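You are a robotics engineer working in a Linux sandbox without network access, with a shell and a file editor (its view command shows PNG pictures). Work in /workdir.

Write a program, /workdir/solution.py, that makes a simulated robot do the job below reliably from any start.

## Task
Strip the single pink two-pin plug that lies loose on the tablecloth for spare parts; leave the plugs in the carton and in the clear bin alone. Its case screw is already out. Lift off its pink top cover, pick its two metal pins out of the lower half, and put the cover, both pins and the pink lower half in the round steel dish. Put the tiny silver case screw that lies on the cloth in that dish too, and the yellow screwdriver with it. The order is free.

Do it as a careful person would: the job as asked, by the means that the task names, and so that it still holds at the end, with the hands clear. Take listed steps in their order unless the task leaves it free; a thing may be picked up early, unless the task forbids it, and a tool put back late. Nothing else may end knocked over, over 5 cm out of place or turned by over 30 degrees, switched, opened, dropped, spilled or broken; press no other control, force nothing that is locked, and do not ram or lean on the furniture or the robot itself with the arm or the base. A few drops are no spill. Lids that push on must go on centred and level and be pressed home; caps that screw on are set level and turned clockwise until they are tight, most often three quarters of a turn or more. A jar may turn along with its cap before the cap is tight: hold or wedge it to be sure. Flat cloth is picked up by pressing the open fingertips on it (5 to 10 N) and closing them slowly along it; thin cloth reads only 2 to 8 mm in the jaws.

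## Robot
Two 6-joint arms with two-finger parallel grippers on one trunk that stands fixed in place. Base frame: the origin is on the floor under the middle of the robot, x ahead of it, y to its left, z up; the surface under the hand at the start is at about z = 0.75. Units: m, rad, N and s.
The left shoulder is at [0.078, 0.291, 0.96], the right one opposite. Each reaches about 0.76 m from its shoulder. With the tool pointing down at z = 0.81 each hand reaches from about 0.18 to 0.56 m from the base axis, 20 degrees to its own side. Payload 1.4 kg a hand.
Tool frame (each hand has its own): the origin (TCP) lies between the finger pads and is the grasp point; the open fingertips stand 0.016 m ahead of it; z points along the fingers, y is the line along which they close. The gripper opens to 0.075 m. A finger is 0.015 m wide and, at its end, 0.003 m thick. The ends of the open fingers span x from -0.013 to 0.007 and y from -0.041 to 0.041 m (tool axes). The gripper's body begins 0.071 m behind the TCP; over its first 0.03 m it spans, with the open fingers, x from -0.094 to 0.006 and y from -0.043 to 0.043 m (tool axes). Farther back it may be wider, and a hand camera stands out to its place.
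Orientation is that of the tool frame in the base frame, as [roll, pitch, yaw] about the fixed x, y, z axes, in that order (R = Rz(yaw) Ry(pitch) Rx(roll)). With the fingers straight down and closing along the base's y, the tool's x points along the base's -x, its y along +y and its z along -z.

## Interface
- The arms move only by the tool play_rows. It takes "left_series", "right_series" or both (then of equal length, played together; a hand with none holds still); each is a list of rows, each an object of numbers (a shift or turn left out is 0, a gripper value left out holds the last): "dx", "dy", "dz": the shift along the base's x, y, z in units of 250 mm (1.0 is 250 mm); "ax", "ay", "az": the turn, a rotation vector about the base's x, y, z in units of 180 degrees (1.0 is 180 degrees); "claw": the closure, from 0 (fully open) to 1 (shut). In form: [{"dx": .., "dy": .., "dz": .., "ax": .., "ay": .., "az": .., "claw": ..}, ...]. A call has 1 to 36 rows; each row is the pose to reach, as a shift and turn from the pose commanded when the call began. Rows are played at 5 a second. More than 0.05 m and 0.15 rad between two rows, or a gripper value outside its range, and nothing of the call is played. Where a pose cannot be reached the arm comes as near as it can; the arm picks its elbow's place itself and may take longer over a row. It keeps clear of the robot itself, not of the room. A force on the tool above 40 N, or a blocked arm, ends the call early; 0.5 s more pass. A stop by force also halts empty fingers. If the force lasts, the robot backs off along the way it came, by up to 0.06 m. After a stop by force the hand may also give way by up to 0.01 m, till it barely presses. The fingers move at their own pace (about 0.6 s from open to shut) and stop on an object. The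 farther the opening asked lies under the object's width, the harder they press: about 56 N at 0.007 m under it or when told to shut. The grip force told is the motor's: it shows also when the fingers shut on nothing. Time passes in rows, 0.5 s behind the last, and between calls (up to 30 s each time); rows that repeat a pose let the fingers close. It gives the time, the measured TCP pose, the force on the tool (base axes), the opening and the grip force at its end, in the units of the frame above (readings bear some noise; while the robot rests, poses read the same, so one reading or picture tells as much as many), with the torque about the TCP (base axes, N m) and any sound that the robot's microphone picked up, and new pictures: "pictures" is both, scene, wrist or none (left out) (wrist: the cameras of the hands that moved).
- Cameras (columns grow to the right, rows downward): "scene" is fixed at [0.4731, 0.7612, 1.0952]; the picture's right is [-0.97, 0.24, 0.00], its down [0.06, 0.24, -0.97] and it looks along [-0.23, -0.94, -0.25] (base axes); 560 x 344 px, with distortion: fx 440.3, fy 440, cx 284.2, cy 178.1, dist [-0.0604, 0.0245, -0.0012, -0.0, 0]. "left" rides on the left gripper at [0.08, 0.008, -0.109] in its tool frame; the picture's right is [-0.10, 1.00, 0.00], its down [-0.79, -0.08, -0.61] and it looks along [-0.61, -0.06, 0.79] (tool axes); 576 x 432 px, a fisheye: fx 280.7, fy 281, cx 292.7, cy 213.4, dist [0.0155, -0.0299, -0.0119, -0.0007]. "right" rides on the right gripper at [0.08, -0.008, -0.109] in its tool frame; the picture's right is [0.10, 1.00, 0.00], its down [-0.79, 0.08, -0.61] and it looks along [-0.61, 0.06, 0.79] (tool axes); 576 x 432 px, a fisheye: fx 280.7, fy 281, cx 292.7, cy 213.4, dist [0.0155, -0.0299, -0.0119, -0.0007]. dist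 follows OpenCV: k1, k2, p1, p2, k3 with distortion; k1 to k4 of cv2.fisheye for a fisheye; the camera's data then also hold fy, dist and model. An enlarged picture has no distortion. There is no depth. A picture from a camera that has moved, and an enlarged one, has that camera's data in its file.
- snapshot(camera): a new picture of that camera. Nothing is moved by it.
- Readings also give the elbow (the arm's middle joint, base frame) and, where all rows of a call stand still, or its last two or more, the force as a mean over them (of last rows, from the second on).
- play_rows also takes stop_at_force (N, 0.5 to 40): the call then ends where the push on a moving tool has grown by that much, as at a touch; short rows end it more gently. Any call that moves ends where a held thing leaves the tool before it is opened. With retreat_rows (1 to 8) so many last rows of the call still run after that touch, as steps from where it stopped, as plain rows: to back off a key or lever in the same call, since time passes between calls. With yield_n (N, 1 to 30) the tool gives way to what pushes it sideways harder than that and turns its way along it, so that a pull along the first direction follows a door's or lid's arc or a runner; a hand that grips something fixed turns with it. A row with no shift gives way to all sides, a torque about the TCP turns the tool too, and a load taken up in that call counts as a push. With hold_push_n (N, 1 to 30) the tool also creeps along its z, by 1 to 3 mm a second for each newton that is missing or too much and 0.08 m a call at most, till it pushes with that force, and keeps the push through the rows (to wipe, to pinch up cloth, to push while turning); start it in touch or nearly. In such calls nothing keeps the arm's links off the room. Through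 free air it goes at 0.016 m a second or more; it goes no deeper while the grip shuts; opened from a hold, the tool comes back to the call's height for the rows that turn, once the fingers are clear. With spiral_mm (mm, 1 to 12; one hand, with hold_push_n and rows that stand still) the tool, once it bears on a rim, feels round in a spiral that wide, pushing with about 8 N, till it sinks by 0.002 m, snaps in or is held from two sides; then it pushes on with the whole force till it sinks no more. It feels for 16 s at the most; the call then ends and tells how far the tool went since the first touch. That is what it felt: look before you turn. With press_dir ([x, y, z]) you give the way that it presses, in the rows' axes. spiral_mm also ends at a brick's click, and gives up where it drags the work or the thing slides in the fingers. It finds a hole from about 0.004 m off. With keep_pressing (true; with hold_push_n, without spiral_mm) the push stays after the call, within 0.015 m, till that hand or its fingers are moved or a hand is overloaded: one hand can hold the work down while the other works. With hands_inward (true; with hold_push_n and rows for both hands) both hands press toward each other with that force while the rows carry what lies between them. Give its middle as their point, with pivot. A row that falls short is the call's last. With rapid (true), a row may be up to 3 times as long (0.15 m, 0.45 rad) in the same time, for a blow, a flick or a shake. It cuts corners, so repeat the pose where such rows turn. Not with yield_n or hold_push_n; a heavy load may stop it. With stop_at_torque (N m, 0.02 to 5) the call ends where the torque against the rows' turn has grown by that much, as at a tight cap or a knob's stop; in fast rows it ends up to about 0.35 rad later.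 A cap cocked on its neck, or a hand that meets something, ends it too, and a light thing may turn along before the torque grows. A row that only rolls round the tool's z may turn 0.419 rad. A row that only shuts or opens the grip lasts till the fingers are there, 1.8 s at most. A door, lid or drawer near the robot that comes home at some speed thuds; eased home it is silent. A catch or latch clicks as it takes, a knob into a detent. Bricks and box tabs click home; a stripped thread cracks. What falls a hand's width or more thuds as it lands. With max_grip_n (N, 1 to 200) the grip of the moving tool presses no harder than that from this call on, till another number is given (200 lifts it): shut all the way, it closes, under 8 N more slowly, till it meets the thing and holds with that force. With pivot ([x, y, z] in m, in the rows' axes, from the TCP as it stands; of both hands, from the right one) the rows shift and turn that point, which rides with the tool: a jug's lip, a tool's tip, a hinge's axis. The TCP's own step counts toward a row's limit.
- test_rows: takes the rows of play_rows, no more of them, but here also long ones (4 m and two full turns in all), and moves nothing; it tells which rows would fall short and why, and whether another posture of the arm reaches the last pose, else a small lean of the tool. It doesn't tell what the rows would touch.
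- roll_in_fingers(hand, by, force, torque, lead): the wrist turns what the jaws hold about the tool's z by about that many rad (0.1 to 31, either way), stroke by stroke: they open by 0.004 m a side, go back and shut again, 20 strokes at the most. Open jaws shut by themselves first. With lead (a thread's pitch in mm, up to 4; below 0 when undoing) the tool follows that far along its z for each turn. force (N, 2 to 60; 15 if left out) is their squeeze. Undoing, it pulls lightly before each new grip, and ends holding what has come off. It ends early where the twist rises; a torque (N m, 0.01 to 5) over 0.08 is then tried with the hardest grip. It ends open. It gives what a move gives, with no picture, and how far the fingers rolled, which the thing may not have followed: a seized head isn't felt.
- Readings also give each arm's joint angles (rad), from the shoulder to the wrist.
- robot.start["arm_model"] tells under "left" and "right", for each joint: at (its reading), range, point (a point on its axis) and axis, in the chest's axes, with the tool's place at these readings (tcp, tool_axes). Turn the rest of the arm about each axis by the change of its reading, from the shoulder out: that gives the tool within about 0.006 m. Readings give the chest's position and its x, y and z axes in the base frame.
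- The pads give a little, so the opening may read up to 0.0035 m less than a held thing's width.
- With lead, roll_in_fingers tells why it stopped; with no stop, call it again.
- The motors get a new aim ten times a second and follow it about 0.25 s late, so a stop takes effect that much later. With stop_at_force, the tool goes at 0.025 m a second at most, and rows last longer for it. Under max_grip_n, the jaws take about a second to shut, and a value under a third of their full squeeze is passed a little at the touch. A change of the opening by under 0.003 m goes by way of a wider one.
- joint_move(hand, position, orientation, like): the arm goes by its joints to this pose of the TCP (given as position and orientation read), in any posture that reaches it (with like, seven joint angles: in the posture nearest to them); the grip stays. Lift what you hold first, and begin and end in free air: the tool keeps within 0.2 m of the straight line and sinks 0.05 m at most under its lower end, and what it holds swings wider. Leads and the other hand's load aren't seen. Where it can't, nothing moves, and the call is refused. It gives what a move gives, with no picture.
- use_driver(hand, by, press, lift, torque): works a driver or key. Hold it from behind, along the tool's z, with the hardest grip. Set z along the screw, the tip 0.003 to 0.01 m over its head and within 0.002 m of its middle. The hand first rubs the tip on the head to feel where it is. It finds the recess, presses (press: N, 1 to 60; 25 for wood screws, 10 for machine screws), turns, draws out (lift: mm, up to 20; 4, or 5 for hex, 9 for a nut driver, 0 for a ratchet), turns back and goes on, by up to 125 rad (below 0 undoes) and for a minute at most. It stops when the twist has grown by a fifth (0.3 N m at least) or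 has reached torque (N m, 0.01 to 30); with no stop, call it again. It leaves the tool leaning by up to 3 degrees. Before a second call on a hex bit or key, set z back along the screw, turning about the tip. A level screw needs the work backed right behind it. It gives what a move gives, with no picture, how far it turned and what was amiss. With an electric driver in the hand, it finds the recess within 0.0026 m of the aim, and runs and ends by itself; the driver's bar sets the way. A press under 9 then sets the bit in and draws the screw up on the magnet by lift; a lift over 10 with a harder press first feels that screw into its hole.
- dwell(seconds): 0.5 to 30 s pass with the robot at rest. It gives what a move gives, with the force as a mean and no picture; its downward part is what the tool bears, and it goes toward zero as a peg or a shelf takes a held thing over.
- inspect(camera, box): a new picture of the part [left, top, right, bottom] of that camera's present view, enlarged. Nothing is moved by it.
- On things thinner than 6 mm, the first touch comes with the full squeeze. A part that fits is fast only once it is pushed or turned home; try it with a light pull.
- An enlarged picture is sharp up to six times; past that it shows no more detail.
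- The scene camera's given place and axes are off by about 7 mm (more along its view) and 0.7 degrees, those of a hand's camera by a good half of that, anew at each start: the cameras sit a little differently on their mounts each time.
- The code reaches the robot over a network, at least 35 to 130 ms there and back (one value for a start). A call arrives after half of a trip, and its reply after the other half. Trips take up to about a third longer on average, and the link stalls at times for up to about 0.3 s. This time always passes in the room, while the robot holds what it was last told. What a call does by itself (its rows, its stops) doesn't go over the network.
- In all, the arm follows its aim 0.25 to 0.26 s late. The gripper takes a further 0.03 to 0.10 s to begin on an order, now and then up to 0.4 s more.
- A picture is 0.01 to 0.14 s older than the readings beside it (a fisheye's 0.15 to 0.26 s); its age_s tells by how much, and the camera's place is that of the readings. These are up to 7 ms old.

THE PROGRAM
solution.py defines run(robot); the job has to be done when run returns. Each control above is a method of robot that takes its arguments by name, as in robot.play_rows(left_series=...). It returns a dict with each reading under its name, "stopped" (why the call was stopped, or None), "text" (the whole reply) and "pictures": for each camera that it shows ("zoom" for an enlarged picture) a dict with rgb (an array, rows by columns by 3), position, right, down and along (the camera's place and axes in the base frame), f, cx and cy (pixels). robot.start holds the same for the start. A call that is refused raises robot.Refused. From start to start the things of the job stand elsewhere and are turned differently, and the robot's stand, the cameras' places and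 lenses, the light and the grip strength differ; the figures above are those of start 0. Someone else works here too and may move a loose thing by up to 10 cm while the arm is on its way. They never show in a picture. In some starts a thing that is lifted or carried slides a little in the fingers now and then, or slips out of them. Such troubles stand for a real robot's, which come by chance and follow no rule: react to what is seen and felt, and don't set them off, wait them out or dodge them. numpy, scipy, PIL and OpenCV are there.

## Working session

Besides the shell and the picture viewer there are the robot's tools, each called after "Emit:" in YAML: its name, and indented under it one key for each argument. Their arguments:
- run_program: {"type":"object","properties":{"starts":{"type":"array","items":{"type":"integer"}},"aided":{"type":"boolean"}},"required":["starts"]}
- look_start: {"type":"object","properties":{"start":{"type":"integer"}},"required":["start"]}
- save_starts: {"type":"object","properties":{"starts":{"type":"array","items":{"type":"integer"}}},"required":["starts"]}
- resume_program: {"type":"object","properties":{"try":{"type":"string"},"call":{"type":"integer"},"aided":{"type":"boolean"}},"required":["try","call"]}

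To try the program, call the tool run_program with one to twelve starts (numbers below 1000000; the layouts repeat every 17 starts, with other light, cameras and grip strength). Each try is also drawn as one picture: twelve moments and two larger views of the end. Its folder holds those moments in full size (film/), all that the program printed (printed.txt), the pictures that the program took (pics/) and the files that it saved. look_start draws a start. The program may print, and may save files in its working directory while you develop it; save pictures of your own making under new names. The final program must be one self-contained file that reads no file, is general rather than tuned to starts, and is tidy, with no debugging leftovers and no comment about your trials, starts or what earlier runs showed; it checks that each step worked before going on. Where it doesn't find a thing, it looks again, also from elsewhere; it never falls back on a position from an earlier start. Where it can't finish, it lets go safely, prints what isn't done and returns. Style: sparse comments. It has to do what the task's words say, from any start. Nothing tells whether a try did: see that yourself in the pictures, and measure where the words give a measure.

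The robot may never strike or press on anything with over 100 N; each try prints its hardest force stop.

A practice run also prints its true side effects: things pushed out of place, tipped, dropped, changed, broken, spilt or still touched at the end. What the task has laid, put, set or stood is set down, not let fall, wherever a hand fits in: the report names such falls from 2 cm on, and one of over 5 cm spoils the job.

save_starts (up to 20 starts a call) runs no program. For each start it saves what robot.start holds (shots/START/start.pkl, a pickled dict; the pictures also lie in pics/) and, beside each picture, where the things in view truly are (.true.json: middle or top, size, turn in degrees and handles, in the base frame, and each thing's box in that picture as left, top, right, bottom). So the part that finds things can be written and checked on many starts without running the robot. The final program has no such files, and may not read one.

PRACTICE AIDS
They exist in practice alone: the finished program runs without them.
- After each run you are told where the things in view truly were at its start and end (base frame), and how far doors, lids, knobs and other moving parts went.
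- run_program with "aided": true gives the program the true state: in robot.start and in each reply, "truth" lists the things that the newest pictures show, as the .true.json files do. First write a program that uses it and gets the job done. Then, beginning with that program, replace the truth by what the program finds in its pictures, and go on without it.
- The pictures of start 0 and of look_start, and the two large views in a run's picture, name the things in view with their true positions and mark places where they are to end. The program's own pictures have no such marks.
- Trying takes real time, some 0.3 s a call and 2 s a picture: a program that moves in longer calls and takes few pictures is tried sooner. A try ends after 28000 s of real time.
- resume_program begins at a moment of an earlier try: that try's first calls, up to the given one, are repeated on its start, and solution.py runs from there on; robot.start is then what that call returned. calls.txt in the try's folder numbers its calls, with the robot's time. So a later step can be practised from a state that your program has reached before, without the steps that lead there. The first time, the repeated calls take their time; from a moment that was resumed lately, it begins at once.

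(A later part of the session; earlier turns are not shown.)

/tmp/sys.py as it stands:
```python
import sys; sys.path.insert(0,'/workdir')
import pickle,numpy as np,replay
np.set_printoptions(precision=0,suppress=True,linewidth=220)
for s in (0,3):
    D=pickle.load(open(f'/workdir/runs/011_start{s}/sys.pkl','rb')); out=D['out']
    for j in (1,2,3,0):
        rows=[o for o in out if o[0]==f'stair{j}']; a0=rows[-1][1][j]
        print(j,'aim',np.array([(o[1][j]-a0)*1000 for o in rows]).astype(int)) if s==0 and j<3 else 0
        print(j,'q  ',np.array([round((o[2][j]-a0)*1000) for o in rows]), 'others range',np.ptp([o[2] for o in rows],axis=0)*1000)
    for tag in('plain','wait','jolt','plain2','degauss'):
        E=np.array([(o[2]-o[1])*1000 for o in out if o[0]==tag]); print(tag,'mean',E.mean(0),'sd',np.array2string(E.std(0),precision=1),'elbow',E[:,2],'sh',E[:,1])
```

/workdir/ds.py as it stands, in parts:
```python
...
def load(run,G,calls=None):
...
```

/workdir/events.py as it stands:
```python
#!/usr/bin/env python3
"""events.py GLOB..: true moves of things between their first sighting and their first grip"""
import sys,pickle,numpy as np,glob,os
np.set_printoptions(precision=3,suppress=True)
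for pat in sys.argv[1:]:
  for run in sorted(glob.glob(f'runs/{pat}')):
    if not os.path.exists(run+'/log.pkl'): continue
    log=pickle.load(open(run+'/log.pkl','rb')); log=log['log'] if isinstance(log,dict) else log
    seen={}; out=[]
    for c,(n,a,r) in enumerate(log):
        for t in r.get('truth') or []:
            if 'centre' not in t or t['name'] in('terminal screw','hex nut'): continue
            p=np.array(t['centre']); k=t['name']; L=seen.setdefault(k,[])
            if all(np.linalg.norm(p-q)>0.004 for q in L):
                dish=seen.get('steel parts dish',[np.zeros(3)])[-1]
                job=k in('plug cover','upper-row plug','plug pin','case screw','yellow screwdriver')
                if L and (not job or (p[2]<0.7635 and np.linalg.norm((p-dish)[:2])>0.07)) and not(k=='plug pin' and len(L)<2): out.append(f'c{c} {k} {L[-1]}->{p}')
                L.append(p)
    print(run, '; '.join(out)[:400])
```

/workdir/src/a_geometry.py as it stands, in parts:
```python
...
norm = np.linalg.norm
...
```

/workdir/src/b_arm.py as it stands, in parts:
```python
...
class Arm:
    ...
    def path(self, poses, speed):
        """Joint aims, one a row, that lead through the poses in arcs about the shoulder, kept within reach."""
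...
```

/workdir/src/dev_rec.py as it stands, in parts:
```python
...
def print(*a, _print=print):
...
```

```bash
cd /workdir; sed -i "s/dish=seen.get('steel parts dish',\[np.zeros(3)\])\[-1\]/dish=(seen.get('steel parts dish') or [np.zeros(3)])[-1]/" events.py; python3 events.py '01[5-9]_*' '020_*' | awk 'NF>1'
```

```text
runs/015_start102 c68 new pink plug [0.831 0.221 0.803]->[0.847 0.196 0.803]; c68 new pink plug [0.847 0.196 0.803]->[0.862 0.172 0.803]; c68 new pink plug [0.862 0.172 0.803]->[0.878 0.148 0.803]; c86 handled pink plug [ 0.883 -0.165  0.772]->[ 0.881 -0.115  0.762]; c87 handled pink plug [ 0.881 -0.115  0.762]->[ 0.885 -0.207  0.762]; c88 handled pink plug [ 0.885 -0.207  0.762]->[ 0.884 -0.239  0.762]; c88 handle
runs/015_start103 c11 new pink plug [0.931 0.271 0.803]->[0.947 0.246 0.803]; c77 handled pink plug [ 0.981 -0.065  0.762]->[ 0.983 -0.115  0.772]; c84 handled pink plug [ 0.983 -0.115  0.772]->[ 0.985 -0.157  0.762]; c84 handled pink plug [ 0.985 -0.157  0.762]->[ 0.984 -0.189  0.762]; c91 new pink plug [0.947 0.246 0.803]->[0.962 0.222 0.803]; c97 handled pink plug [ 0.984 -0.189  0.762]->[ 1.002 -0.163  0.783]
runs/015_start104 c11 new pink plug [0.831 0.321 0.803]->[0.847 0.296 0.803]; c15 handled pink plug [ 0.884 -0.139  0.762]->[ 0.885 -0.107  0.762]; c32 new pink plug [0.847 0.296 0.803]->[0.862 0.272 0.803]; c53 new pink plug [0.862 0.272 0.803]->[0.878 0.248 0.803]; c85 handled pink plug [ 0.885 -0.107  0.762]->[ 0.881 -0.015  0.762]; c85 handled pink plug [ 0.881 -0.015  0.762]->[ 0.883 -0.065  0.772]; c85 handle
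runs/015_start105 c90 handled pink plug [ 0.931 -0.065  0.762]->[ 0.933 -0.115  0.772]; c90 handled pink plug [ 0.933 -0.115  0.772]->[ 0.935 -0.157  0.762]; c115 new pink plug [0.881 0.271 0.803]->[0.897 0.246 0.803]
runs/015_start106 c11 new pink plug [0.881 0.271 0.803]->[0.897 0.246 0.803]; c15 handled pink plug [ 0.933 -0.115  0.772]->[ 0.935 -0.157  0.762]; c67 handled pink plug [ 0.935 -0.157  0.762]->[ 0.931 -0.065  0.762]; c114 handled pink plug [ 0.931 -0.065  0.762]->[ 0.934 -0.189  0.762]; c114 handled pink plug [ 0.934 -0.189  0.762]->[ 0.952 -0.163  0.783]
runs/015_start107 c11 new pink plug [0.831 0.271 0.803]->[0.847 0.246 0.803]; c11 new pink plug [0.847 0.246 0.803]->[0.862 0.222 0.803]; c15 handled pink plug [ 0.883 -0.115  0.772]->[ 0.885 -0.157  0.762]; c41 new pink plug [0.862 0.222 0.803]->[0.878 0.198 0.803]; c66 handled pink plug [ 0.885 -0.157  0.762]->[ 0.881 -0.065  0.762]; c66 handled pink plug [ 0.881 -0.065  0.762]->[ 0.884 -0.189  0.762]; c66 handle
runs/015_start108 c11 new pink plug [0.881 0.321 0.803]->[0.897 0.296 0.803]; c61 handled pink plug [ 0.934 -0.139  0.762]->[ 0.933 -0.065  0.772]; c61 handled pink plug [ 0.933 -0.065  0.772]->[ 0.935 -0.107  0.762]; c61 handled pink plug [ 0.935 -0.107  0.762]->[ 0.931 -0.015  0.762]; c61 handled pink plug [ 0.931 -0.015  0.762]->[ 0.952 -0.113  0.783]; c61 handled pink plug [ 0.952 -0.113  0.783]->[ 0.954 -0.038
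runs/015_start109 c0 new pink plug [0.432 0.744 0.803]->[0.46  0.738 0.803]; c0 new pink plug [0.46  0.738 0.803]->[0.488 0.731 0.803]; c0 new pink plug [0.488 0.731 0.803]->[0.516 0.725 0.803]; c11 handled pink plug [0.794 0.456 0.762]->[0.772 0.479 0.762]; c11 handled pink plug [0.772 0.479 0.762]->[0.741 0.508 0.772]; c14 handled pink plug [0.741 0.508 0.772]->[0.704 0.542 0.762]; c14 handled pink plug [0.704 0.
runs/015_start110 c14 handled pink plug [0.739 0.577 0.762]->[0.776 0.544 0.772]; c14 handled pink plug [0.776 0.544 0.772]->[0.807 0.514 0.762]; c15 handled pink plug [0.807 0.514 0.762]->[0.824 0.522 0.783]; c15 handled pink plug [0.824 0.522 0.783]->[0.83  0.491 0.762]; c15 handled pink plug [0.83  0.491 0.762]->[0.772 0.577 0.762]; c77 new pink plug [0.552 0.76  0.803]->[0.58  0.754 0.803]
runs/016_start111 c86 new pink plug [0.931 0.271 0.803]->[0.947 0.246 0.803]; c93 handled pink plug [ 0.981 -0.065  0.762]->[ 0.983 -0.115  0.772]; c93 handled pink plug [ 0.983 -0.115  0.772]->[ 0.985 -0.157  0.762]; c93 handled pink plug [ 0.985 -0.157  0.762]->[ 0.984 -0.189  0.762]; c94 handled pink plug [ 0.984 -0.189  0.762]->[ 1.002 -0.163  0.783]
runs/016_start112 c59 handled pink plug [ 0.881 -0.115  0.762]->[ 0.883 -0.165  0.772]; c59 handled pink plug [ 0.883 -0.165  0.772]->[ 0.885 -0.207  0.762]; c59 handled pink plug [ 0.885 -0.207  0.762]->[ 0.884 -0.239  0.762]; c59 handled pink plug [ 0.884 -0.239  0.762]->[ 0.902 -0.213  0.783]; c59 handled pink plug [ 0.902 -0.213  0.783]->[ 0.904 -0.138  0.762]; c81 new pink plug [0.831 0.221 0.803]->[0.847 0.19
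runs/016_start113 c11 new pink plug [0.881 0.321 0.803]->[0.897 0.296 0.803]; c11 new pink plug [0.897 0.296 0.803]->[0.912 0.272 0.803]; c15 handled pink plug [ 0.934 -0.139  0.762]->[ 0.935 -0.107  0.762]; c16 handled pink plug [ 0.935 -0.107  0.762]->[ 0.933 -0.065  0.772]; c73 handled pink plug [ 0.933 -0.065  0.772]->[ 0.931 -0.015  0.762]
runs/016_start114 c63 new pink plug [0.931 0.321 0.803]->[0.947 0.296 0.803]; c82 handled pink plug [ 0.983 -0.065  0.772]->[ 0.981 -0.015  0.762]; c82 handled pink plug [ 0.981 -0.015  0.762]->[ 0.985 -0.107  0.762]; c83 handled pink plug [ 0.985 -0.107  0.762]->[ 0.984 -0.139  0.762]
runs/016_start115 c11 new pink plug [0.881 0.271 0.803]->[0.897 0.246 0.803]; c11 new pink plug [0.897 0.246 0.803]->[0.912 0.222 0.803]; c15 handled pink plug [ 0.933 -0.115  0.772]->[ 0.935 -0.157  0.762]; c15 handled pink plug [ 0.935 -0.157  0.762]->[ 0.934 -0.189  0.762]; c15 handled pink plug [ 0.934 -0.189  0.762]->[ 0.931 -0.065  0.762]; c95 handled pink plug [ 0.931 -0.065  0.762]->[ 0.954 -0.088  0.762]
runs/016_start116 c11 new pink plug [0.831 0.271 0.803]->[0.847 0.246 0.803]; c11 new pink plug [0.847 0.246 0.803]->[0.862 0.222 0.803]; c11 new pink plug [0.862 0.222 0.803]->[0.878 0.198 0.803]; c15 handled pink plug [ 0.883 -0.115  0.772]->[ 0.885 -0.157  0.762]; c85 handled pink plug [ 0.885 -0.157  0.762]->[ 0.881 -0.065  0.762]
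runs/016_start117 c11 new pink plug [0.831 0.271 0.803]->[0.847 0.246 0.803]; c11 new pink plug [0.847 0.246 0.803]->[0.862 0.222 0.803]; c15 handled pink plug [ 0.883 -0.115  0.772]->[ 0.885 -0.157  0.762]; c77 handled pink plug [ 0.885 -0.157  0.762]->[ 0.881 -0.065  0.762]; c80 handled pink plug [ 0.881 -0.065  0.762]->[ 0.904 -0.088  0.762]; c90 handled pink plug [ 0.904 -0.088  0.762]->[ 0.884 -0.189  0.762]
runs/016_start118 c11 new pink plug [0.831 0.321 0.803]->[0.847 0.296 0.803]; c11 new pink plug [0.847 0.296 0.803]->[0.862 0.272 0.803]; c12 new pink plug [0.862 0.272 0.803]->[0.878 0.248 0.803]; c12 new pink plug [0.878 0.248 0.803]->[0.893 0.223 0.803]; c15 handled pink plug [ 0.884 -0.139  0.762]->[ 0.885 -0.107  0.762]; c16 handled pink plug [ 0.885 -0.107  0.762]->[ 0.883 -0.065  0.772]; c16 handled pink plu
runs/017_start0 c38 new pink plug [0.831 0.221 0.803]->[0.847 0.196 0.803]; c40 new pink plug [0.847 0.196 0.803]->[0.862 0.172 0.803]; c50 handled pink plug [ 0.883 -0.165  0.772]->[ 0.884 -0.239  0.762]; c52 handled pink plug [ 0.884 -0.239  0.762]->[ 0.885 -0.207  0.762]; c106 handled pink plug [ 0.885 -0.207  0.762]->[ 0.881 -0.115  0.762]; c106 handled pink plug [ 0.881 -0.115  0.762]->[ 0.904 -0.138  0.762]
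runs/018_start120 c16 new pink plug [0.931 0.271 0.803]->[0.947 0.246 0.803]; c126 handled pink plug [ 0.981 -0.065  0.762]->[ 0.983 -0.115  0.772]; c131 handled pink plug [ 0.983 -0.115  0.772]->[ 0.985 -0.157  0.762]; c150 plug pin [ 0.502 -0.214  0.77 ]->[ 0.528 -0.072  0.76 ]; c200 handled pink plug [ 0.985 -0.157  0.762]->[ 0.984 -0.189  0.762]; c289 yellow screwdriver [0.391 0.17  0.759]->[0.387 0.165 0.762]
runs/018_start121 c16 new pink plug [0.831 0.321 0.803]->[0.847 0.296 0.803]; c16 new pink plug [0.847 0.296 0.803]->[0.862 0.272 0.803]; c41 handled pink plug [ 0.884 -0.139  0.762]->[ 0.881 -0.015  0.762]; c41 handled pink plug [ 0.881 -0.015  0.762]->[ 0.883 -0.065  0.772]; c41 handled pink plug [ 0.883 -0.065  0.772]->[ 0.885 -0.107  0.762]; c77 handled pink plug [ 0.885 -0.107  0.762]->[ 0.904 -0.038  0.762]; 
runs/018_start122 c102 new pink plug [0.881 0.271 0.803]->[0.897 0.246 0.803]; c102 new pink plug [0.897 0.246 0.803]->[0.912 0.222 0.803]
runs/018_start123 c16 new pink plug [0.881 0.271 0.803]->[0.897 0.246 0.803]; c22 handled pink plug [ 0.933 -0.115  0.772]->[ 0.935 -0.157  0.762]; c92 handled pink plug [ 0.935 -0.157  0.762]->[ 0.931 -0.065  0.762]; c140 plug pin [ 0.338 -0.165  0.768]->[0.43  0.072 0.759]; c189 upper-row plug [ 0.387 -0.003  0.768]->[ 0.384 -0.006  0.76 ]; c194 plug cover [ 0.384 -0.006  0.768]->[ 0.384 -0.006  0.762]; c194 uppe
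runs/018_start124 c19 new pink plug [0.831 0.271 0.803]->[0.847 0.246 0.803]; c38 new pink plug [0.847 0.246 0.803]->[0.862 0.222 0.803]; c83 case screw [0.495 0.056 0.757]->[0.489 0.054 0.763]; c106 new pink plug [0.862 0.222 0.803]->[0.878 0.198 0.803]; c113 new pink plug [0.878 0.198 0.803]->[0.893 0.173 0.803]; c124 plug pin [0.428 0.089 0.754]->[0.551 0.124 0.76 ]; c129 handled pink plug [ 0.883 -0.115  0.772]
runs/018_start125 c16 new pink plug [0.881 0.321 0.803]->[0.897 0.296 0.803]; c16 new pink plug [0.897 0.296 0.803]->[0.912 0.272 0.803]; c54 handled pink plug [ 0.934 -0.139  0.762]->[ 0.933 -0.065  0.772]; c54 handled pink plug [ 0.933 -0.065  0.772]->[ 0.935 -0.107  0.762]; c54 handled pink plug [ 0.935 -0.107  0.762]->[ 0.931 -0.015  0.762]; c101 handled pink plug [ 0.931 -0.015  0.762]->[ 0.952 -0.113  0.783];
runs/018_start126 c18 handled pink plug [0.741 0.508 0.772]->[0.794 0.456 0.762]; c18 handled pink plug [0.794 0.456 0.762]->[0.772 0.479 0.762]; c20 handled pink plug [0.772 0.479 0.762]->[0.704 0.542 0.762]; c20 handled pink plug [0.704 0.542 0.762]->[0.788 0.487 0.783]; c24 new pink plug [0.432 0.744 0.803]->[0.46  0.738 0.803]; c24 new pink plug [0.46  0.738 0.803]->[0.488 0.731 0.803]; c33 new pink plug [0.488
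runs/018_start127 c20 handled pink plug [0.739 0.577 0.762]->[0.776 0.544 0.772]; c20 handled pink plug [0.776 0.544 0.772]->[0.807 0.515 0.762]; c20 handled pink plug [0.807 0.515 0.762]->[0.823 0.522 0.783]; c22 handled pink plug [0.823 0.522 0.783]->[0.83  0.492 0.762]; c22 handled pink plug [0.83  0.492 0.762]->[0.772 0.577 0.762]; c22 handled pink plug [0.772 0.577 0.762]->[0.803 0.584 0.762]; c33 new pink plu
runs/019_start128 c16 new pink plug [0.931 0.271 0.803]->[0.947 0.246 0.803]; c98 plug pin [0.358 0.097 0.754]->[0.378 0.047 0.763]; c127 plug pin [ 0.349 -0.204  0.77 ]->[0.356 0.094 0.763]; c205 upper-row plug [0.436 0.    0.754]->[ 0.431 -0.003  0.762]
runs/019_start130 c16 new pink plug [0.881 0.321 0.803]->[0.897 0.296 0.803]; c23 handled pink plug [ 0.934 -0.139  0.762]->[ 0.935 -0.107  0.762]; c33 new pink plug [0.897 0.296 0.803]->[0.912 0.272 0.803]; c35 new pink plug [0.912 0.272 0.803]->[0.928 0.248 0.803]; c99 plug pin [0.473 0.019 0.754]->[0.508 0.126 0.762]; c124 handled pink plug [ 0.935 -0.107  0.762]->[ 0.931 -0.015  0.762]; c137 plug pin [ 0.317 -0
runs/019_start141 c16 new pink plug [0.831 0.271 0.803]->[0.847 0.246 0.803]; c16 new pink plug [0.847 0.246 0.803]->[0.862 0.222 0.803]; c70 case screw [0.495 0.056 0.757]->[0.49  0.052 0.762]; c72 handled pink plug [ 0.883 -0.115  0.772]->[ 0.881 -0.065  0.762]; c72 handled pink plug [ 0.881 -0.065  0.762]->[ 0.885 -0.157  0.762]; c72 handled pink plug [ 0.885 -0.157  0.762]->[ 0.884 -0.189  0.762]; c74 handled p
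runs/019_start142 c17 new pink plug [0.881 0.321 0.803]->[0.897 0.296 0.803]; c24 handled pink plug [ 0.934 -0.139  0.762]->[ 0.935 -0.107  0.762]; c24 handled pink plug [ 0.935 -0.107  0.762]->[ 0.933 -0.065  0.772]; c54 handled pink plug [ 0.933 -0.065  0.772]->[ 0.931 -0.015  0.762]; c54 handled pink plug [ 0.931 -0.015  0.762]->[ 0.952 -0.113  0.783]; c54 handled pink plug [ 0.952 -0.113  0.783]->[ 0.954 -0.038
runs/019_start143 c18 handled pink plug [0.794 0.456 0.762]->[0.772 0.479 0.762]; c18 handled pink plug [0.772 0.479 0.762]->[0.741 0.508 0.772]; c20 handled pink plug [0.741 0.508 0.772]->[0.704 0.542 0.762]; c20 handled pink plug [0.704 0.542 0.762]->[0.788 0.487 0.783]; c20 handled pink plug [0.788 0.487 0.783]->[0.737 0.541 0.762]; c20 handled pink plug [0.737 0.541 0.762]->[0.768 0.549 0.762]; c20 handled pink
runs/020_start129 c16 new pink plug [0.831 0.221 0.803]->[0.847 0.196 0.803]; c33 new pink plug [0.847 0.196 0.803]->[0.862 0.172 0.803]; c134 plug pin [ 0.395 -0.188  0.768]->[ 0.436 -0.048  0.763]
runs/020_start131 c129 new pink plug [0.931 0.321 0.803]->[0.947 0.296 0.803]; c129 new pink plug [0.947 0.296 0.803]->[0.962 0.272 0.803]; c143 plug pin [ 0.429 -0.057  0.768]->[0.557 0.094 0.759]; c221 upper-row plug [0.494 0.05  0.754]->[0.489 0.053 0.762]; c241 new pink plug [0.962 0.272 0.803]->[0.993 0.223 0.803]
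runs/020_start132 c16 new pink plug [0.881 0.271 0.803]->[0.897 0.246 0.803]; c22 handled pink plug [ 0.933 -0.115  0.772]->[ 0.935 -0.157  0.762]; c22 handled pink plug [ 0.935 -0.157  0.762]->[ 0.934 -0.189  0.762]; c22 handled pink plug [ 0.934 -0.189  0.762]->[ 0.931 -0.065  0.762]; c125 plug pin [ 0.39  -0.123  0.768]->[0.323 0.079 0.763]
runs/020_start133 c16 new pink plug [0.831 0.271 0.803]->[0.847 0.246 0.803]; c16 new pink plug [0.847 0.246 0.803]->[0.862 0.222 0.803]; c22 handled pink plug [ 0.883 -0.115  0.772]->[ 0.885 -0.157  0.762]; c22 handled pink plug [ 0.885 -0.157  0.762]->[ 0.884 -0.189  0.762]; c22 handled pink plug [ 0.884 -0.189  0.762]->[ 0.881 -0.065  0.762]; c22 handled pink plug [ 0.881 -0.065  0.762]->[ 0.902 -0.163  0.783]; 
runs/020_start134 c16 new pink plug [0.831 0.271 0.803]->[0.847 0.246 0.803]; c16 new pink plug [0.847 0.246 0.803]->[0.862 0.222 0.803]; c22 handled pink plug [ 0.883 -0.115  0.772]->[ 0.885 -0.157  0.762]; c22 handled pink plug [ 0.885 -0.157  0.762]->[ 0.884 -0.189  0.762]; c116 handled pink plug [ 0.884 -0.189  0.762]->[ 0.881 -0.065  0.762]; c261 yellow screwdriver [0.446 0.121 0.759]->[0.443 0.116 0.763]
runs/020_start135 c16 new pink plug [0.831 0.321 0.803]->[0.847 0.296 0.803]; c16 new pink plug [0.847 0.296 0.803]->[0.862 0.272 0.803]; c18 new pink plug [0.862 0.272 0.803]->[0.878 0.248 0.803]; c18 new pink plug [0.878 0.248 0.803]->[0.893 0.223 0.803]; c22 handled pink plug [ 0.884 -0.139  0.762]->[ 0.885 -0.107  0.762]; c23 handled pink plug [ 0.885 -0.107  0.762]->[ 0.883 -0.065  0.772]; c23 handled pink plu
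runs/020_start139 c16 new pink plug [0.881 0.271 0.803]->[0.897 0.246 0.803]; c100 new pink plug [0.897 0.246 0.803]->[0.912 0.222 0.803]; c141 handled pink plug [ 0.933 -0.115  0.772]->[ 0.931 -0.065  0.762]; c149 plug pin [ 0.345 -0.156  0.771]->[ 0.497 -0.046  0.761]; c214 upper-row plug [0.429 0.    0.754]->[ 0.424 -0.005  0.762]
```

```bash
cd /workdir; cat > placed.py <<'EOF'
#!/usr/bin/env python3
"""placed.py GLOB..: believed minus true place (mm) of stored things, both from the dish's middle; true distance from the middle"""
import sys,pickle,numpy as np,glob,os
N={'screw':['case screw'],'pin':['plug pin'],'shell':['plug cover','upper-row plug'],'screwdriver':['yellow screwdriver']}
OFF={'pin':0.0105,'screwdriver':0.038}
for pat in sys.argv[1:]:
  for run in sorted(glob.glob(f'runs/{pat}')):
    if not os.path.exists(run+'/log.pkl'): continue
    d=pickle.load(open(run+'/log.pkl','rb')); last={}
    for _,_,r in d['log']:
        now={}
        for t in r.get('truth') or []:
            if 'centre' in t: now.setdefault(t['name'],[]).append(np.array(t['centre']))
        for k,v in now.items():
            if k!='plug pin' or len(v)==2: last[k]=v
    if 'steel parts dish' not in last: continue
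    dish=last['steel parts dish'][0]; out=[]
    for t in d['things']:
        b=(t['p']+t['R'][:,0]*OFF.get(t['kind'],0)-d['dish'])[:2]
        c=[(p-dish)[:2] for n in N[t['kind']] for p in last.get(n,[])]
        if c:
            p=min(c,key=lambda p:np.linalg.norm(p-b)); out.append(f"{t['kind'][:7]} {np.linalg.norm(p-b)*1e3:.0f}/{np.linalg.norm(p)*1e3:.0f}")
    print(run[5:],' '.join(out))
EOF
python3 placed.py '017_*' '018_start12[0137]' '019_*' '020_*'; python3 - <<'EOF'
import pickle,collections,re,glob
C=collections.Counter()
for run in glob.glob('/workdir/runs/01[789]_*/log.pkl')+glob.glob('/workdir/runs/020_*/log.pkl'):
    for n,a,r in pickle.load(open(run,'rb'))['log']:
        for k in r:
            C[k]+=1
        if r.get('sound') or r.get('sounds'): C['S:'+str(r.get('sound') or r.get('sounds'))[:60]]+=1
print(C)
EOF
```

```text
017_start0 screw 6/6 pin 12/44 pin 1/35 shell 3/31 shell 2/30 screwdr 1/22
018_start120 screw 10/9 pin 2/35 pin 2/34 shell 2/35 shell 1/31 screwdr 4/16
018_start121 screw 1/0 pin 15/46 pin 3/31 shell 1/29 shell 4/36 screwdr 1/22
018_start123 screw 6/6 pin 13/38 pin 3/32 shell 1/31 shell 2/31 screwdr 4/13
018_start127 screw 9/9 pin 1/35 pin 1/32 shell 2/30 shell 2/32 screwdr 8/15
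019_start128 screw 9/9 pin 5/36 pin 8/39 shell 2/32 shell 4/35 screwdr 6/17
019_start130 screw 13/13 pin 1/38 pin 1/33 shell 1/32 shell 3/34 screwdr 8/16
019_start141 screw 9/10 pin 4/32 pin 2/32 shell 3/34 shell 2/32 screwdr 4/15
019_start142 screw 9/9 pin 20/34 pin 0/33 shell 1/33 shell 3/32 screwdr 9/13
019_start143 screw 9/8 pin 17/46 pin 2/34 shell 2/32 shell 10/36 screwdr 7/19
020_start129 screw 12/11 pin 1/35 pin 8/35 shell 3/29 shell 2/35 screwdr 4/9
020_start131 screw 11/11 pin 3/34 pin 1/32 shell 1/31 shell 1/32 screwdr 7/7
020_start132 screw 1/1 pin 2/37 pin 2/33 shell 11/38 shell 1/33 screwdr 2/21
020_start133 screw 9/9 pin 3/36 pin 2/35 shell 2/32 shell 4/34 screwdr 10/8
020_start134 screw 15/16 pin 3/35 pin 2/36 shell 2/33 shell 1/33 screwdr 6/15
020_start135 screw 1/2 pin 1/36 pin 1/35 shell 2/31 shell 2/33 screwdr 3/21
020_start139 screw 2/3 pin 2/37 pin 1/35 shell 2/33 shell 2/33 screwdr 7/10
Counter({'stopped': 6748, 'text': 6748, 'truth': 6748, 'pictures': 6748, 't': 4857, 'left_position': 4857, 'left_orientation': 4857, 'left_force': 4857, 'left_wrist_torque': 4857, 'left_gripper_width': 4857, 'left_grip_force': 4857, 'left_joint angles': 4857, 'left_elbow': 4857, 'right_position': 4857, 'right_orientation': 4857, 'right_force': 4857, 'right_wrist_torque': 4857, 'right_gripper_width': 4857, 'right_grip_force': 4857, 'right_joint angles': 4857, 'right_elbow': 4857, 'chest position': 4857, 'chest axes': 4857, 'left_mean force': 3335, 'right_mean force': 3335, "right joints allow a turn about the tool's z of": 2307, "left joints allow a turn about the tool's z of": 1663, 'taken': 1077, 'stops so far': 558, '5.57 times; it has an f, cx and cy of its own': 22, 'arm_model': 21, '4.48 times; it has an f, cx and cy of its own': 18, '4.51 times; it has an f, cx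 and cy of its own': 16, '4.58 times; it has an f, cx and cy of its own': 13, '4.57 times; it has an f, cx and cy of its own': 12, '4.52 times; it has an f, cx and cy of its own': 10, '4.56 times; it has an f, cx and cy of its own': 9, '5.45 times; it has an f, cx and cy of its own': 9, '0.96 times; it has an f, cx and cy of its own': 9, '4.59 times; it has an f, cx and cy of its own': 8, '4.60 times; it has an f, cx and cy of its own': 8, '5.80 times; it has an f, cx and cy of its own': 8, '4.91 times; it has an f, cx and cy of its own': 8, '5.69 times; it has an f, cx and cy of its own': 8, '4.87 times; it has an f, cx and cy of its own': 7, '4.97 times; it has an f, cx and cy of its own': 6, '4.74 times; it has an f, cx and cy of its own': 6, '4.96 times; it has an f, cx and cy of its own': 6, '4.49 times; it has an f, cx and cy of its own': 6, '4.55 times; it has an f, cx and cy of its own': 6, '0.95 times; it has an f, cx and cy of its own': 6, '5.81 times; it has an f, cx and cy of its own': 6, '5.02 times; it has an f, cx and cy of its own': 6, '5.15 times; it has an f, cx and cy of its own': 6, '5.36 times; it has an f, cx and cy of its own': 6, '5.82 times; it has an f, cx and cy of its own': 6, '1.00 times; it has an f, cx and cy of its own': 5, '5.30 times; it has an f, cx and cy of its own': 5, '4.77 times; it has an f, cx and cy of its own': 5, '5.34 times; it has an f, cx and cy of its own': 5, '2.27 times; it has an f, cx and cy of its own': 5, '5.47 times; it has an f, cx and cy of its own': 5, '4.50 times; it has an f, cx and cy of its own': 5, '5.37 times; it has an f, cx and cy of its own': 5, '5.25 times; it has an f, cx and cy of its own': 5, '5.32 times; it has an f, cx and cy of its own': 5, '4.99 times; it has an f, cx and cy of its own': 5, '4.75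 times; it has an f, cx and cy of its own': 5, '5.21 times; it has an f, cx and cy of its own': 5, '5.23 times; it has an f, cx and cy of its own': 5, '4.94 times; it has an f, cx and cy of its own': 5, '5.59 times; it has an f, cx and cy of its own': 5, '5.53 times; it has an f, cx and cy of its own': 5, '0.97 times; it has an f, cx and cy of its own': 5, '4.93 times; it has an f, cx and cy of its own': 5, '5.50 times; it has an f, cx and cy of its own': 5, '5.52 times; it has an f, cx and cy of its own': 5, '1.25 times; it has an f, cx and cy of its own': 4, '4.66 times; it has an f, cx and cy of its own': 4, '5.18 times; it has an f, cx and cy of its own': 4, '4.95 times; it has an f, cx and cy of its own': 4, '4.68 times; it has an f, cx and cy of its own': 4, '5.39 times; it has an f, cx and cy of its own': 4, '4.46 times; it has an f, cx and cy of its own': 4, '4.72 times; it has an f, cx and cy of its own': 4, '5.11 times; it has an f, cx and cy of its own': 4, '5.46 times; it has an f, cx and cy of its own': 4, '0.93 times; it has an f, cx and cy of its own': 4, '0.94 times; it has an f, cx and cy of its own': 4, '5.40 times; it has an f, cx and cy of its own': 4, '5.44 times; it has an f, cx and cy of its own': 4, 'left hand out of reach, approached as far as the arm can': 4, '2.25 times; it has an f, cx and cy of its own': 4, '1.13 times; it has an f, cx and cy of its own': 4, '1.80 times; it has an f, cx and cy of its own': 3, '2.99 times; it has an f, cx and cy of its own': 3, '2.57 times; it has an f, cx and cy of its own': 3, '4.82 times; it has an f, cx and cy of its own': 3, '4.70 times; it has an f, cx and cy of its own': 3, '4.78 times; it has an f, cx and cy of its own': 3, '4.71 times; it has an f, cx and cy of its own': 3, '2.32 times; it has an f, cx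 and cy of its own': 3, '2.40 times; it has an f, cx and cy of its own': 3, '4.89 times; it has an f, cx and cy of its own': 3, '4.07 times; it has an f, cx and cy of its own': 3, '4.76 times; it has an f, cx and cy of its own': 3, '5.07 times; it has an f, cx and cy of its own': 3, '5.09 times; it has an f, cx and cy of its own': 3, '5.08 times; it has an f, cx and cy of its own': 3, '0.98 times; it has an f, cx and cy of its own': 3, '5.00 times; it has an f, cx and cy of its own': 3, '4.47 times; it has an f, cx and cy of its own': 3, '5.73 times; it has an f, cx and cy of its own': 3, '4.80 times; it has an f, cx and cy of its own': 3, '2.06 times; it has an f, cx and cy of its own': 3, '3.07 times; it has an f, cx and cy of its own': 3, '5.28 times; it has an f, cx and cy of its own': 3, '2.28 times; it has an f, cx and cy of its own': 3, '5.42 times; it has an f, cx and cy of its own': 3, '3.42 times; it has an f, cx and cy of its own': 3, '5.13 times; it has an f, cx and cy of its own': 3, '0.99 times; it has an f, cx and cy of its own': 3, '5.19 times; it has an f, cx and cy of its own': 3, '5.70 times; it has an f, cx and cy of its own': 3, '2.37 times; it has an f, cx and cy of its own': 3, '4.54 times; it has an f, cx and cy of its own': 3, '3.02 times; it has an f, cx and cy of its own': 3, '5.03 times; it has an f, cx and cy of its own': 3, '5.04 times; it has an f, cx and cy of its own': 3, '4.67 times; it has an f, cx and cy of its own': 3, '5.20 times; it has an f, cx and cy of its own': 3, '2.14 times; it has an f, cx and cy of its own': 3, '3.47 times; it has an f, cx and cy of its own': 3, '4.36 times; it has an f, cx and cy of its own': 3, '4.22 times; it has an f, cx and cy of its own': 3, '3.01 times; it has an f, cx and cy of its own': 3, '5.22 times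; it has an f, cx and cy of its own': 3, '3.54 times; it has an f, cx and cy of its own': 3, '2.38 times; it has an f, cx and cy of its own': 2, '1.59 times; it has an f, cx and cy of its own': 2, '1.23 times; it has an f, cx and cy of its own': 2, '4.92 times; it has an f, cx and cy of its own': 2, '4.08 times; it has an f, cx and cy of its own': 2, '5.67 times; it has an f, cx and cy of its own': 2, '2.86 times; it has an f, cx and cy of its own': 2, '2.17 times; it has an f, cx and cy of its own': 2, '5.58 times; it has an f, cx and cy of its own': 2, '1.01 times; it has an f, cx and cy of its own': 2, '3.32 times; it has an f, cx and cy of its own': 2, '5.66 times; it has an f, cx and cy of its own': 2, '4.73 times; it has an f, cx and cy of its own': 2, '4.02 times; it has an f, cx and cy of its own': 2, '3.92 times; it has an f, cx and cy of its own': 2, '4.86 times; it has an f, cx and cy of its own': 2, '5.77 times; it has an f, cx and cy of its own': 2, '2.80 times; it has an f, cx and cy of its own': 2, '5.16 times; it has an f, cx and cy of its own': 2, '5.05 times; it has an f, cx and cy of its own': 2, '5.79 times; it has an f, cx and cy of its own': 2, '4.30 times; it has an f, cx and cy of its own': 2, '4.63 times; it has an f, cx and cy of its own': 2, '2.74 times; it has an f, cx and cy of its own': 2, '2.26 times; it has an f, cx and cy of its own': 2, '3.95 times; it has an f, cx and cy of its own': 2, '2.35 times; it has an f, cx and cy of its own': 2, '1.98 times; it has an f, cx and cy of its own': 2, '2.03 times; it has an f, cx and cy of its own': 2, '4.61 times; it has an f, cx and cy of its own': 2, '5.06 times; it has an f, cx and cy of its own': 2, '3.88 times; it has an f, cx and cy of its own': 2, '5.17 times; it has an f, cx and cy of its own':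 2, '5.26 times; it has an f, cx and cy of its own': 2, '2.48 times; it has an f, cx and cy of its own': 2, '3.21 times; it has an f, cx and cy of its own': 2, '4.31 times; it has an f, cx and cy of its own': 2, '5.88 times; it has an f, cx and cy of its own': 2, '3.90 times; it has an f, cx and cy of its own': 2, '2.20 times; it has an f, cx and cy of its own': 2, '2.09 times; it has an f, cx and cy of its own': 2, '3.93 times; it has an f, cx and cy of its own': 2, '4.88 times; it has an f, cx and cy of its own': 2, '2.82 times; it has an f, cx and cy of its own': 2, '2.92 times; it has an f, cx and cy of its own': 2, '5.62 times; it has an f, cx and cy of its own': 2, '2.91 times; it has an f, cx and cy of its own': 2, '5.76 times; it has an f, cx and cy of its own': 2, '4.14 times; it has an f, cx and cy of its own': 2, '4.21 times; it has an f, cx and cy of its own': 2, '4.42 times; it has an f, cx and cy of its own': 2, '2.18 times; it has an f, cx and cy of its own': 2, '2.36 times; it has an f, cx and cy of its own': 2, '5.75 times; it has an f, cx and cy of its own': 2, '5.38 times; it has an f, cx and cy of its own': 2, '4.29 times; it has an f, cx and cy of its own': 2, '1.20 times; it has an f, cx and cy of its own': 2, '3.09 times; it has an f, cx and cy of its own': 2, '1.19 times; it has an f, cx and cy of its own': 2, '3.11 times; it has an f, cx and cy of its own': 2, '2.22 times; it has an f, cx and cy of its own': 2, '2.24 times; it has an f, cx and cy of its own': 2, '1.09 times; it has an f, cx and cy of its own': 2, '4.41 times; it has an f, cx and cy of its own': 2, '4.79 times; it has an f, cx and cy of its own': 2, '4.32 times; it has an f, cx and cy of its own': 2, '3.44 times; it has an f, cx and cy of its own': 2, '3.55 times; it has an f, cx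 and cy of its own': 2, '1.02 times; it has an f, cx and cy of its own': 2, '2.85 times; it has an f, cx and cy of its own': 2, '2.88 times; it has an f, cx and cy of its own': 2, '4.15 times; it has an f, cx and cy of its own': 2, '1.07 times; it has an f, cx and cy of its own': 2, '4.28 times; it has an f, cx and cy of its own': 2, '4.83 times; it has an f, cx and cy of its own': 2, '4.09 times; it has an f, cx and cy of its own': 1, '1.74 times; it has an f, cx and cy of its own': 1, '2.76 times; it has an f, cx and cy of its own': 1, '4.01 times; it has an f, cx and cy of its own': 1, '4.13 times; it has an f, cx and cy of its own': 1, '5.85 times; it has an f, cx and cy of its own': 1, '3.10 times; it has an f, cx and cy of its own': 1, '4.17 times; it has an f, cx and cy of its own': 1, '4.69 times; it has an f, cx and cy of its own': 1, '5.41 times; it has an f, cx and cy of its own': 1, '2.87 times; it has an f, cx and cy of its own': 1, '4.10 times; it has an f, cx and cy of its own': 1, '2.97 times; it has an f, cx and cy of its own': 1, '5.74 times; it has an f, cx and cy of its own': 1, '0.92 times; it has an f, cx and cy of its own': 1, '4.18 times; it has an f, cx and cy of its own': 1, '4.37 times; it has an f, cx and cy of its own': 1, '3.65 times; it has an f, cx and cy of its own': 1, '2.78 times; it has an f, cx and cy of its own': 1, '4.81 times; it has an f, cx and cy of its own': 1, '3.79 times; it has an f, cx and cy of its own': 1, '2.59 times; it has an f, cx and cy of its own': 1, '4.34 times; it has an f, cx and cy of its own': 1, '4.33 times; it has an f, cx and cy of its own': 1, '2.31 times; it has an f, cx and cy of its own': 1, '1.46 times; it has an f, cx and cy of its own': 1, '2.45 times; it has an f, cx and cy of its own': 1, '0.91 times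; it has an f, cx and cy of its own': 1, '3.39 times; it has an f, cx and cy of its own': 1, '1.18 times; it has an f, cx and cy of its own': 1, '2.96 times; it has an f, cx and cy of its own': 1, '3.81 times; it has an f, cx and cy of its own': 1, '1.43 times; it has an f, cx and cy of its own': 1, '1.24 times; it has an f, cx and cy of its own': 1, '2.08 times; it has an f, cx and cy of its own': 1, '4.27 times; it has an f, cx and cy of its own': 1, '3.82 times; it has an f, cx and cy of its own': 1, '4.05 times; it has an f, cx and cy of its own': 1, '4.53 times; it has an f, cx and cy of its own': 1, '5.72 times; it has an f, cx and cy of its own': 1, '4.24 times; it has an f, cx and cy of its own': 1, '3.64 times; it has an f, cx and cy of its own': 1, '1.83 times; it has an f, cx and cy of its own': 1, '1.54 times; it has an f, cx and cy of its own': 1, '5.64 times; it has an f, cx and cy of its own': 1, '4.06 times; it has an f, cx and cy of its own': 1, '2.50 times; it has an f, cx and cy of its own': 1, '1.04 times; it has an f, cx and cy of its own': 1, '3.78 times; it has an f, cx and cy of its own': 1, '3.00 times; it has an f, cx and cy of its own': 1, '5.48 times; it has an f, cx and cy of its own': 1, '3.97 times; it has an f, cx and cy of its own': 1, '3.03 times; it has an f, cx and cy of its own': 1, '2.02 times; it has an f, cx and cy of its own': 1, '1.89 times; it has an f, cx and cy of its own': 1, '1.22 times; it has an f, cx and cy of its own': 1, '3.67 times; it has an f, cx and cy of its own': 1, '3.33 times; it has an f, cx and cy of its own': 1, '3.89 times; it has an f, cx and cy of its own': 1, '4.03 times; it has an f, cx and cy of its own': 1, '3.16 times; it has an f, cx and cy of its own': 1, '3.04 times; it has an f, cx and cy of its own':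 1, '5.61 times; it has an f, cx and cy of its own': 1, '3.37 times; it has an f, cx and cy of its own': 1, '0.88 times; it has an f, cx and cy of its own': 1, '2.98 times; it has an f, cx and cy of its own': 1, '2.54 times; it has an f, cx and cy of its own': 1, '1.05 times; it has an f, cx and cy of its own': 1, '3.17 times; it has an f, cx and cy of its own': 1, '2.63 times; it has an f, cx and cy of its own': 1, '1.58 times; it has an f, cx and cy of its own': 1, '2.05 times; it has an f, cx and cy of its own': 1, '3.51 times; it has an f, cx and cy of its own': 1, '2.33 times; it has an f, cx and cy of its own': 1, '3.71 times; it has an f, cx and cy of its own': 1, '1.14 times; it has an f, cx and cy of its own': 1, '4.45 times; it has an f, cx and cy of its own': 1, '1.08 times; it has an f, cx and cy of its own': 1, '1.38 times; it has an f, cx and cy of its own': 1, '3.38 times; it has an f, cx and cy of its own': 1, '5.60 times; it has an f, cx and cy of its own': 1, '3.40 times; it has an f, cx and cy of its own': 1, '2.46 times; it has an f, cx and cy of its own': 1, '3.08 times; it has an f, cx and cy of its own': 1, '5.54 times; it has an f, cx and cy of its own': 1, 'stopped in row 14 (left hand)': 1, '4.38 times; it has an f, cx and cy of its own': 1, '5.27 times; it has an f, cx and cy of its own': 1, '3.49 times; it has an f, cx and cy of its own': 1, '5.87 times; it has an f, cx and cy of its own': 1, '3.45 times; it has an f, cx and cy of its own': 1, '3.48 times; it has an f, cx and cy of its own': 1, '5.43 times; it has an f, cx and cy of its own': 1, '5.86 times; it has an f, cx and cy of its own': 1, '2.79 times; it has an f, cx and cy of its own': 1, '3.30 times; it has an f, cx and cy of its own': 1, '2.21 times; it has an f, cx and cy of its own':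 1, '2.12 times; it has an f, cx and cy of its own': 1, '1.71 times; it has an f, cx and cy of its own': 1, '1.92 times; it has an f, cx and cy of its own': 1, '2.41 times; it has an f, cx and cy of its own': 1, '2.55 times; it has an f, cx and cy of its own': 1, '5.24 times; it has an f, cx and cy of its own': 1, '3.94 times; it has an f, cx and cy of its own': 1, '3.83 times; it has an f, cx and cy of its own': 1, '5.31 times; it has an f, cx and cy of its own': 1, '4.62 times; it has an f, cx and cy of its own': 1, '3.57 times; it has an f, cx and cy of its own': 1, '4.23 times; it has an f, cx and cy of its own': 1, '5.56 times; it has an f, cx and cy of its own': 1, '2.19 times; it has an f, cx and cy of its own': 1, '3.91 times; it has an f, cx and cy of its own': 1, '2.73 times; it has an f, cx and cy of its own': 1, '5.55 times; it has an f, cx and cy of its own': 1, '1.94 times; it has an f, cx and cy of its own': 1, '2.10 times; it has an f, cx and cy of its own': 1, '3.22 times; it has an f, cx and cy of its own': 1, '2.04 times; it has an f, cx and cy of its own': 1, '5.63 times; it has an f, cx and cy of its own': 1, '2.07 times; it has an f, cx and cy of its own': 1, '3.15 times; it has an f, cx and cy of its own': 1, '2.23 times; it has an f, cx and cy of its own': 1, '3.52 times; it has an f, cx and cy of its own': 1, '3.85 times; it has an f, cx and cy of its own': 1, '2.89 times; it has an f, cx and cy of its own': 1, '5.01 times; it has an f, cx and cy of its own': 1, '4.20 times; it has an f, cx and cy of its own': 1, '4.85 times; it has an f, cx and cy of its own': 1, '4.16 times; it has an f, cx and cy of its own': 1, '3.29 times; it has an f, cx and cy of its own': 1, '3.43 times; it has an f, cx and cy of its own': 1, '2.94 times; it has an f, cx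 and cy of its own': 1, '3.27 times; it has an f, cx and cy of its own': 1})
```

```bash
cd /workdir; cat > pins.py <<'EOF'
import sys,pickle,numpy as np,glob
np.set_printoptions(precision=0,suppress=True)
for pat in sys.argv[1:]:
    run=glob.glob(f'runs/*{pat}')[-1]; d=pickle.load(open(run+'/log.pkl','rb')); dish=None; seen=[]
    print(run,[ (np.round((t['p']+t['R'][:,0]*0.0105-d['dish'])[:2]*1e3),round(np.degrees(t['yaw']))) for t in d['things'] if t['kind']=='pin'])
    for c,(n,a,r) in enumerate(d['log']):
        for t in r.get('truth') or []:
            if t['name']=='steel parts dish': dish=np.array(t['centre'])
        for t in r.get('truth') or []:
            if t['name']=='plug pin' and dish is not None:
                p=(np.array(t['centre'])-dish*[1,1,0]-[0,0,.75])*1e3
                if np.linalg.norm(p[:2])<75 and all(np.linalg.norm(p-q)>2 for q in seen): seen.append(p); print('  c',c,p,t['yaw']+90,t.get('tilt'))
EOF
python3 pins.py 019_start142 019_start143 018_start121 018_start123; grep -h "release plan" runs/019_start14[23]/debug.txt | cut -c1-150
```

```text
runs/019_start142 [(array([-23., -23.]), -2), (array([-27.,  19.]), -8)]
  c 113 [-22. -22.  63.] -2.0 7
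  c 116 [-22. -22.  35.] -2.0 7
  c 117 [-22. -22.  26.] -2.0 7
  c 118 [-25. -23.  22.] -2.0 7
  c 119 [-25. -23.  20.] -3.0 7
  c 121 [-25. -24.  18.] -3.0 7
  c 143 [-24.  20.  63.] -9.0 7
  c 146 [-26.  20.  36.] -9.0 7
  c 147 [-25.  19.  26.] -9.0 7
  c 148 [-28.  19.  22.] -9.0 7
  c 149 [-28.  19.  20.] -9.0 7
  c 151 [-27.  19.  18.] -9.0 7
  c 273 [-33.  -6.  18.] -28.0 7
runs/019_start143 [(array([-35.,  -2.]), 122), (array([-7., 33.]), 180)]
  c 107 [-35.  -3.  64.] 125.0 7
  c 110 [-33.  -4.  38.] 125.0 8
  c 111 [-36.  -2.  27.] 125.0 7
  c 112 [-36.  -2.  23.] 125.0 7
  c 113 [-35.  -3.  20.] 125.0 7
  c 116 [-34.  -3.  18.] 125.0 7
  c 140 [-10.  34.  65.] 183.0 8
  c 143 [-8. 33. 40.] 183.0 9
  c 144 [-8. 33. 30.] 183.0 8
  c 145 [-8. 32. 25.] 183.0 8
  c 146 [-10.  34.  21.] 183.0 8
  c 150 [-9. 33. 18.] 182.0 7
  c 264 [-44.  12.  18.] 127.0 7
runs/018_start121 [(array([-34.,   8.]), 119), (array([ 3., 34.]), -157)]
  c 142 [-35.   8.  66.] 119.0 12
  c 145 [-37.  10.  36.] 119.0 12
  c 146 [-35.   8.  34.] 119.0 12
  c 147 [-37.  11.  24.] 119.0 12
  c 149 [-37.  11.  19.] 119.0 11
  c 150 [-36.   9.  19.] 119.0 11
  c 178 [ 4. 35. 61.] 204.0 7
  c 181 [ 5. 33. 36.] 203.0 7
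  c 182 [ 5. 33. 27.] 203.0 7
  c 183 [ 4. 33. 23.] 203.0 7
  c 184 [ 3. 31. 20.] 203.0 7
  c 186 [ 4. 31. 18.] 203.0 7
  c 292 [-41.  21.  18.] 129.0 7
runs/018_start123 [(array([-33.,   9.]), -142), (array([ 5., 35.]), 178)]
  c 111 [-28.   8.  65.] 218.0 8
  c 114 [-30.   9.  35.] 218.0 8
  c 115 [-31.   9.  26.] 218.0 8
  c 116 [-31.  10.  22.] 219.0 8
  c 117 [-33.   9.  20.] 219.0 8
  c 119 [-34.   8.  18.] 219.0 7
  c 145 [ 7. 34. 65.] 178.0 8
  c 148 [ 6. 33. 35.] 178.0 8
  c 149 [ 5. 33. 25.] 178.0 8
  c 150 [ 6. 33. 23.] 178.0 8
  c 151 [ 4. 32. 20.] 178.0 8
  c 154 [ 4. 32. 18.] 177.0 7
  c 305 [-38.  -4.  16.] -59.0 90
[c82 p41] release plan (0.2, array([0.002, 0.002, 0.773]), array([46., 29.,  0.]), 'fall', 0.0)
[c112 p47] release plan (0.0, array([-0.035, -0.023,  0.766]), array([-2., -0., -1.]), 'fall', 0.0)
[c142 p53] release plan (0.1, array([-0.038,  0.021,  0.768]), array([-8., 12.,  2.]), 'fall', 0.1)
[c176 p60] release plan (1.7, array([0.019, 0.031, 0.77 ]), array([ 6., 17.,  1.]), 'fall', 0.1)
[c207 p66] release plan (1.6, array([ 0.023, -0.027,  0.769]), array([ 4., 18., -0.]), 'fall', 0.3)
[c251 p72] release plan (12.1, array([-0.017, -0.014,  0.789]), array([26., 40., 23.]), 'fall', 18.8)
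[c257 p74] release plan (12.2, array([-0.013, -0.017,  0.789]), array([40., 40., 23.]), 'fall', 18.8)
[c263 p76] release plan (12.1, array([-0.016, -0.014,  0.789]), array([27., 40., 23.]), 'fall', 18.8)
[c73 p36] release plan (0.3, array([ 0.001, -0.001,  0.77 ]), array([-47.,   9.,  -0.]), 'fall', 0.4)
[c106 p42] release plan (0.0, array([-0.029, -0.011,  0.766]), array([-58.,   6.,   1.]), 'fall', 0.0)
[c139 p48] release plan (0.1, array([0.003, 0.032, 0.767]), array([-1.,  6., -0.]), 'fall', 0.0)
[c174 p55] release plan (2.0, array([0.034, 0.007, 0.773]), array([-41.,  13.,  -1.]), 'fall', 2.6)
[c213 p61] release plan (2.7, array([-0.   , -0.036,  0.771]), array([-37.,  14.,  -0.]), 'fall', 2.9)
[c252 p68] release plan (5.6, array([-0.017, -0.014,  0.779]), array([-140.,   -4.,    2.]), 'fall', 11.6)
```

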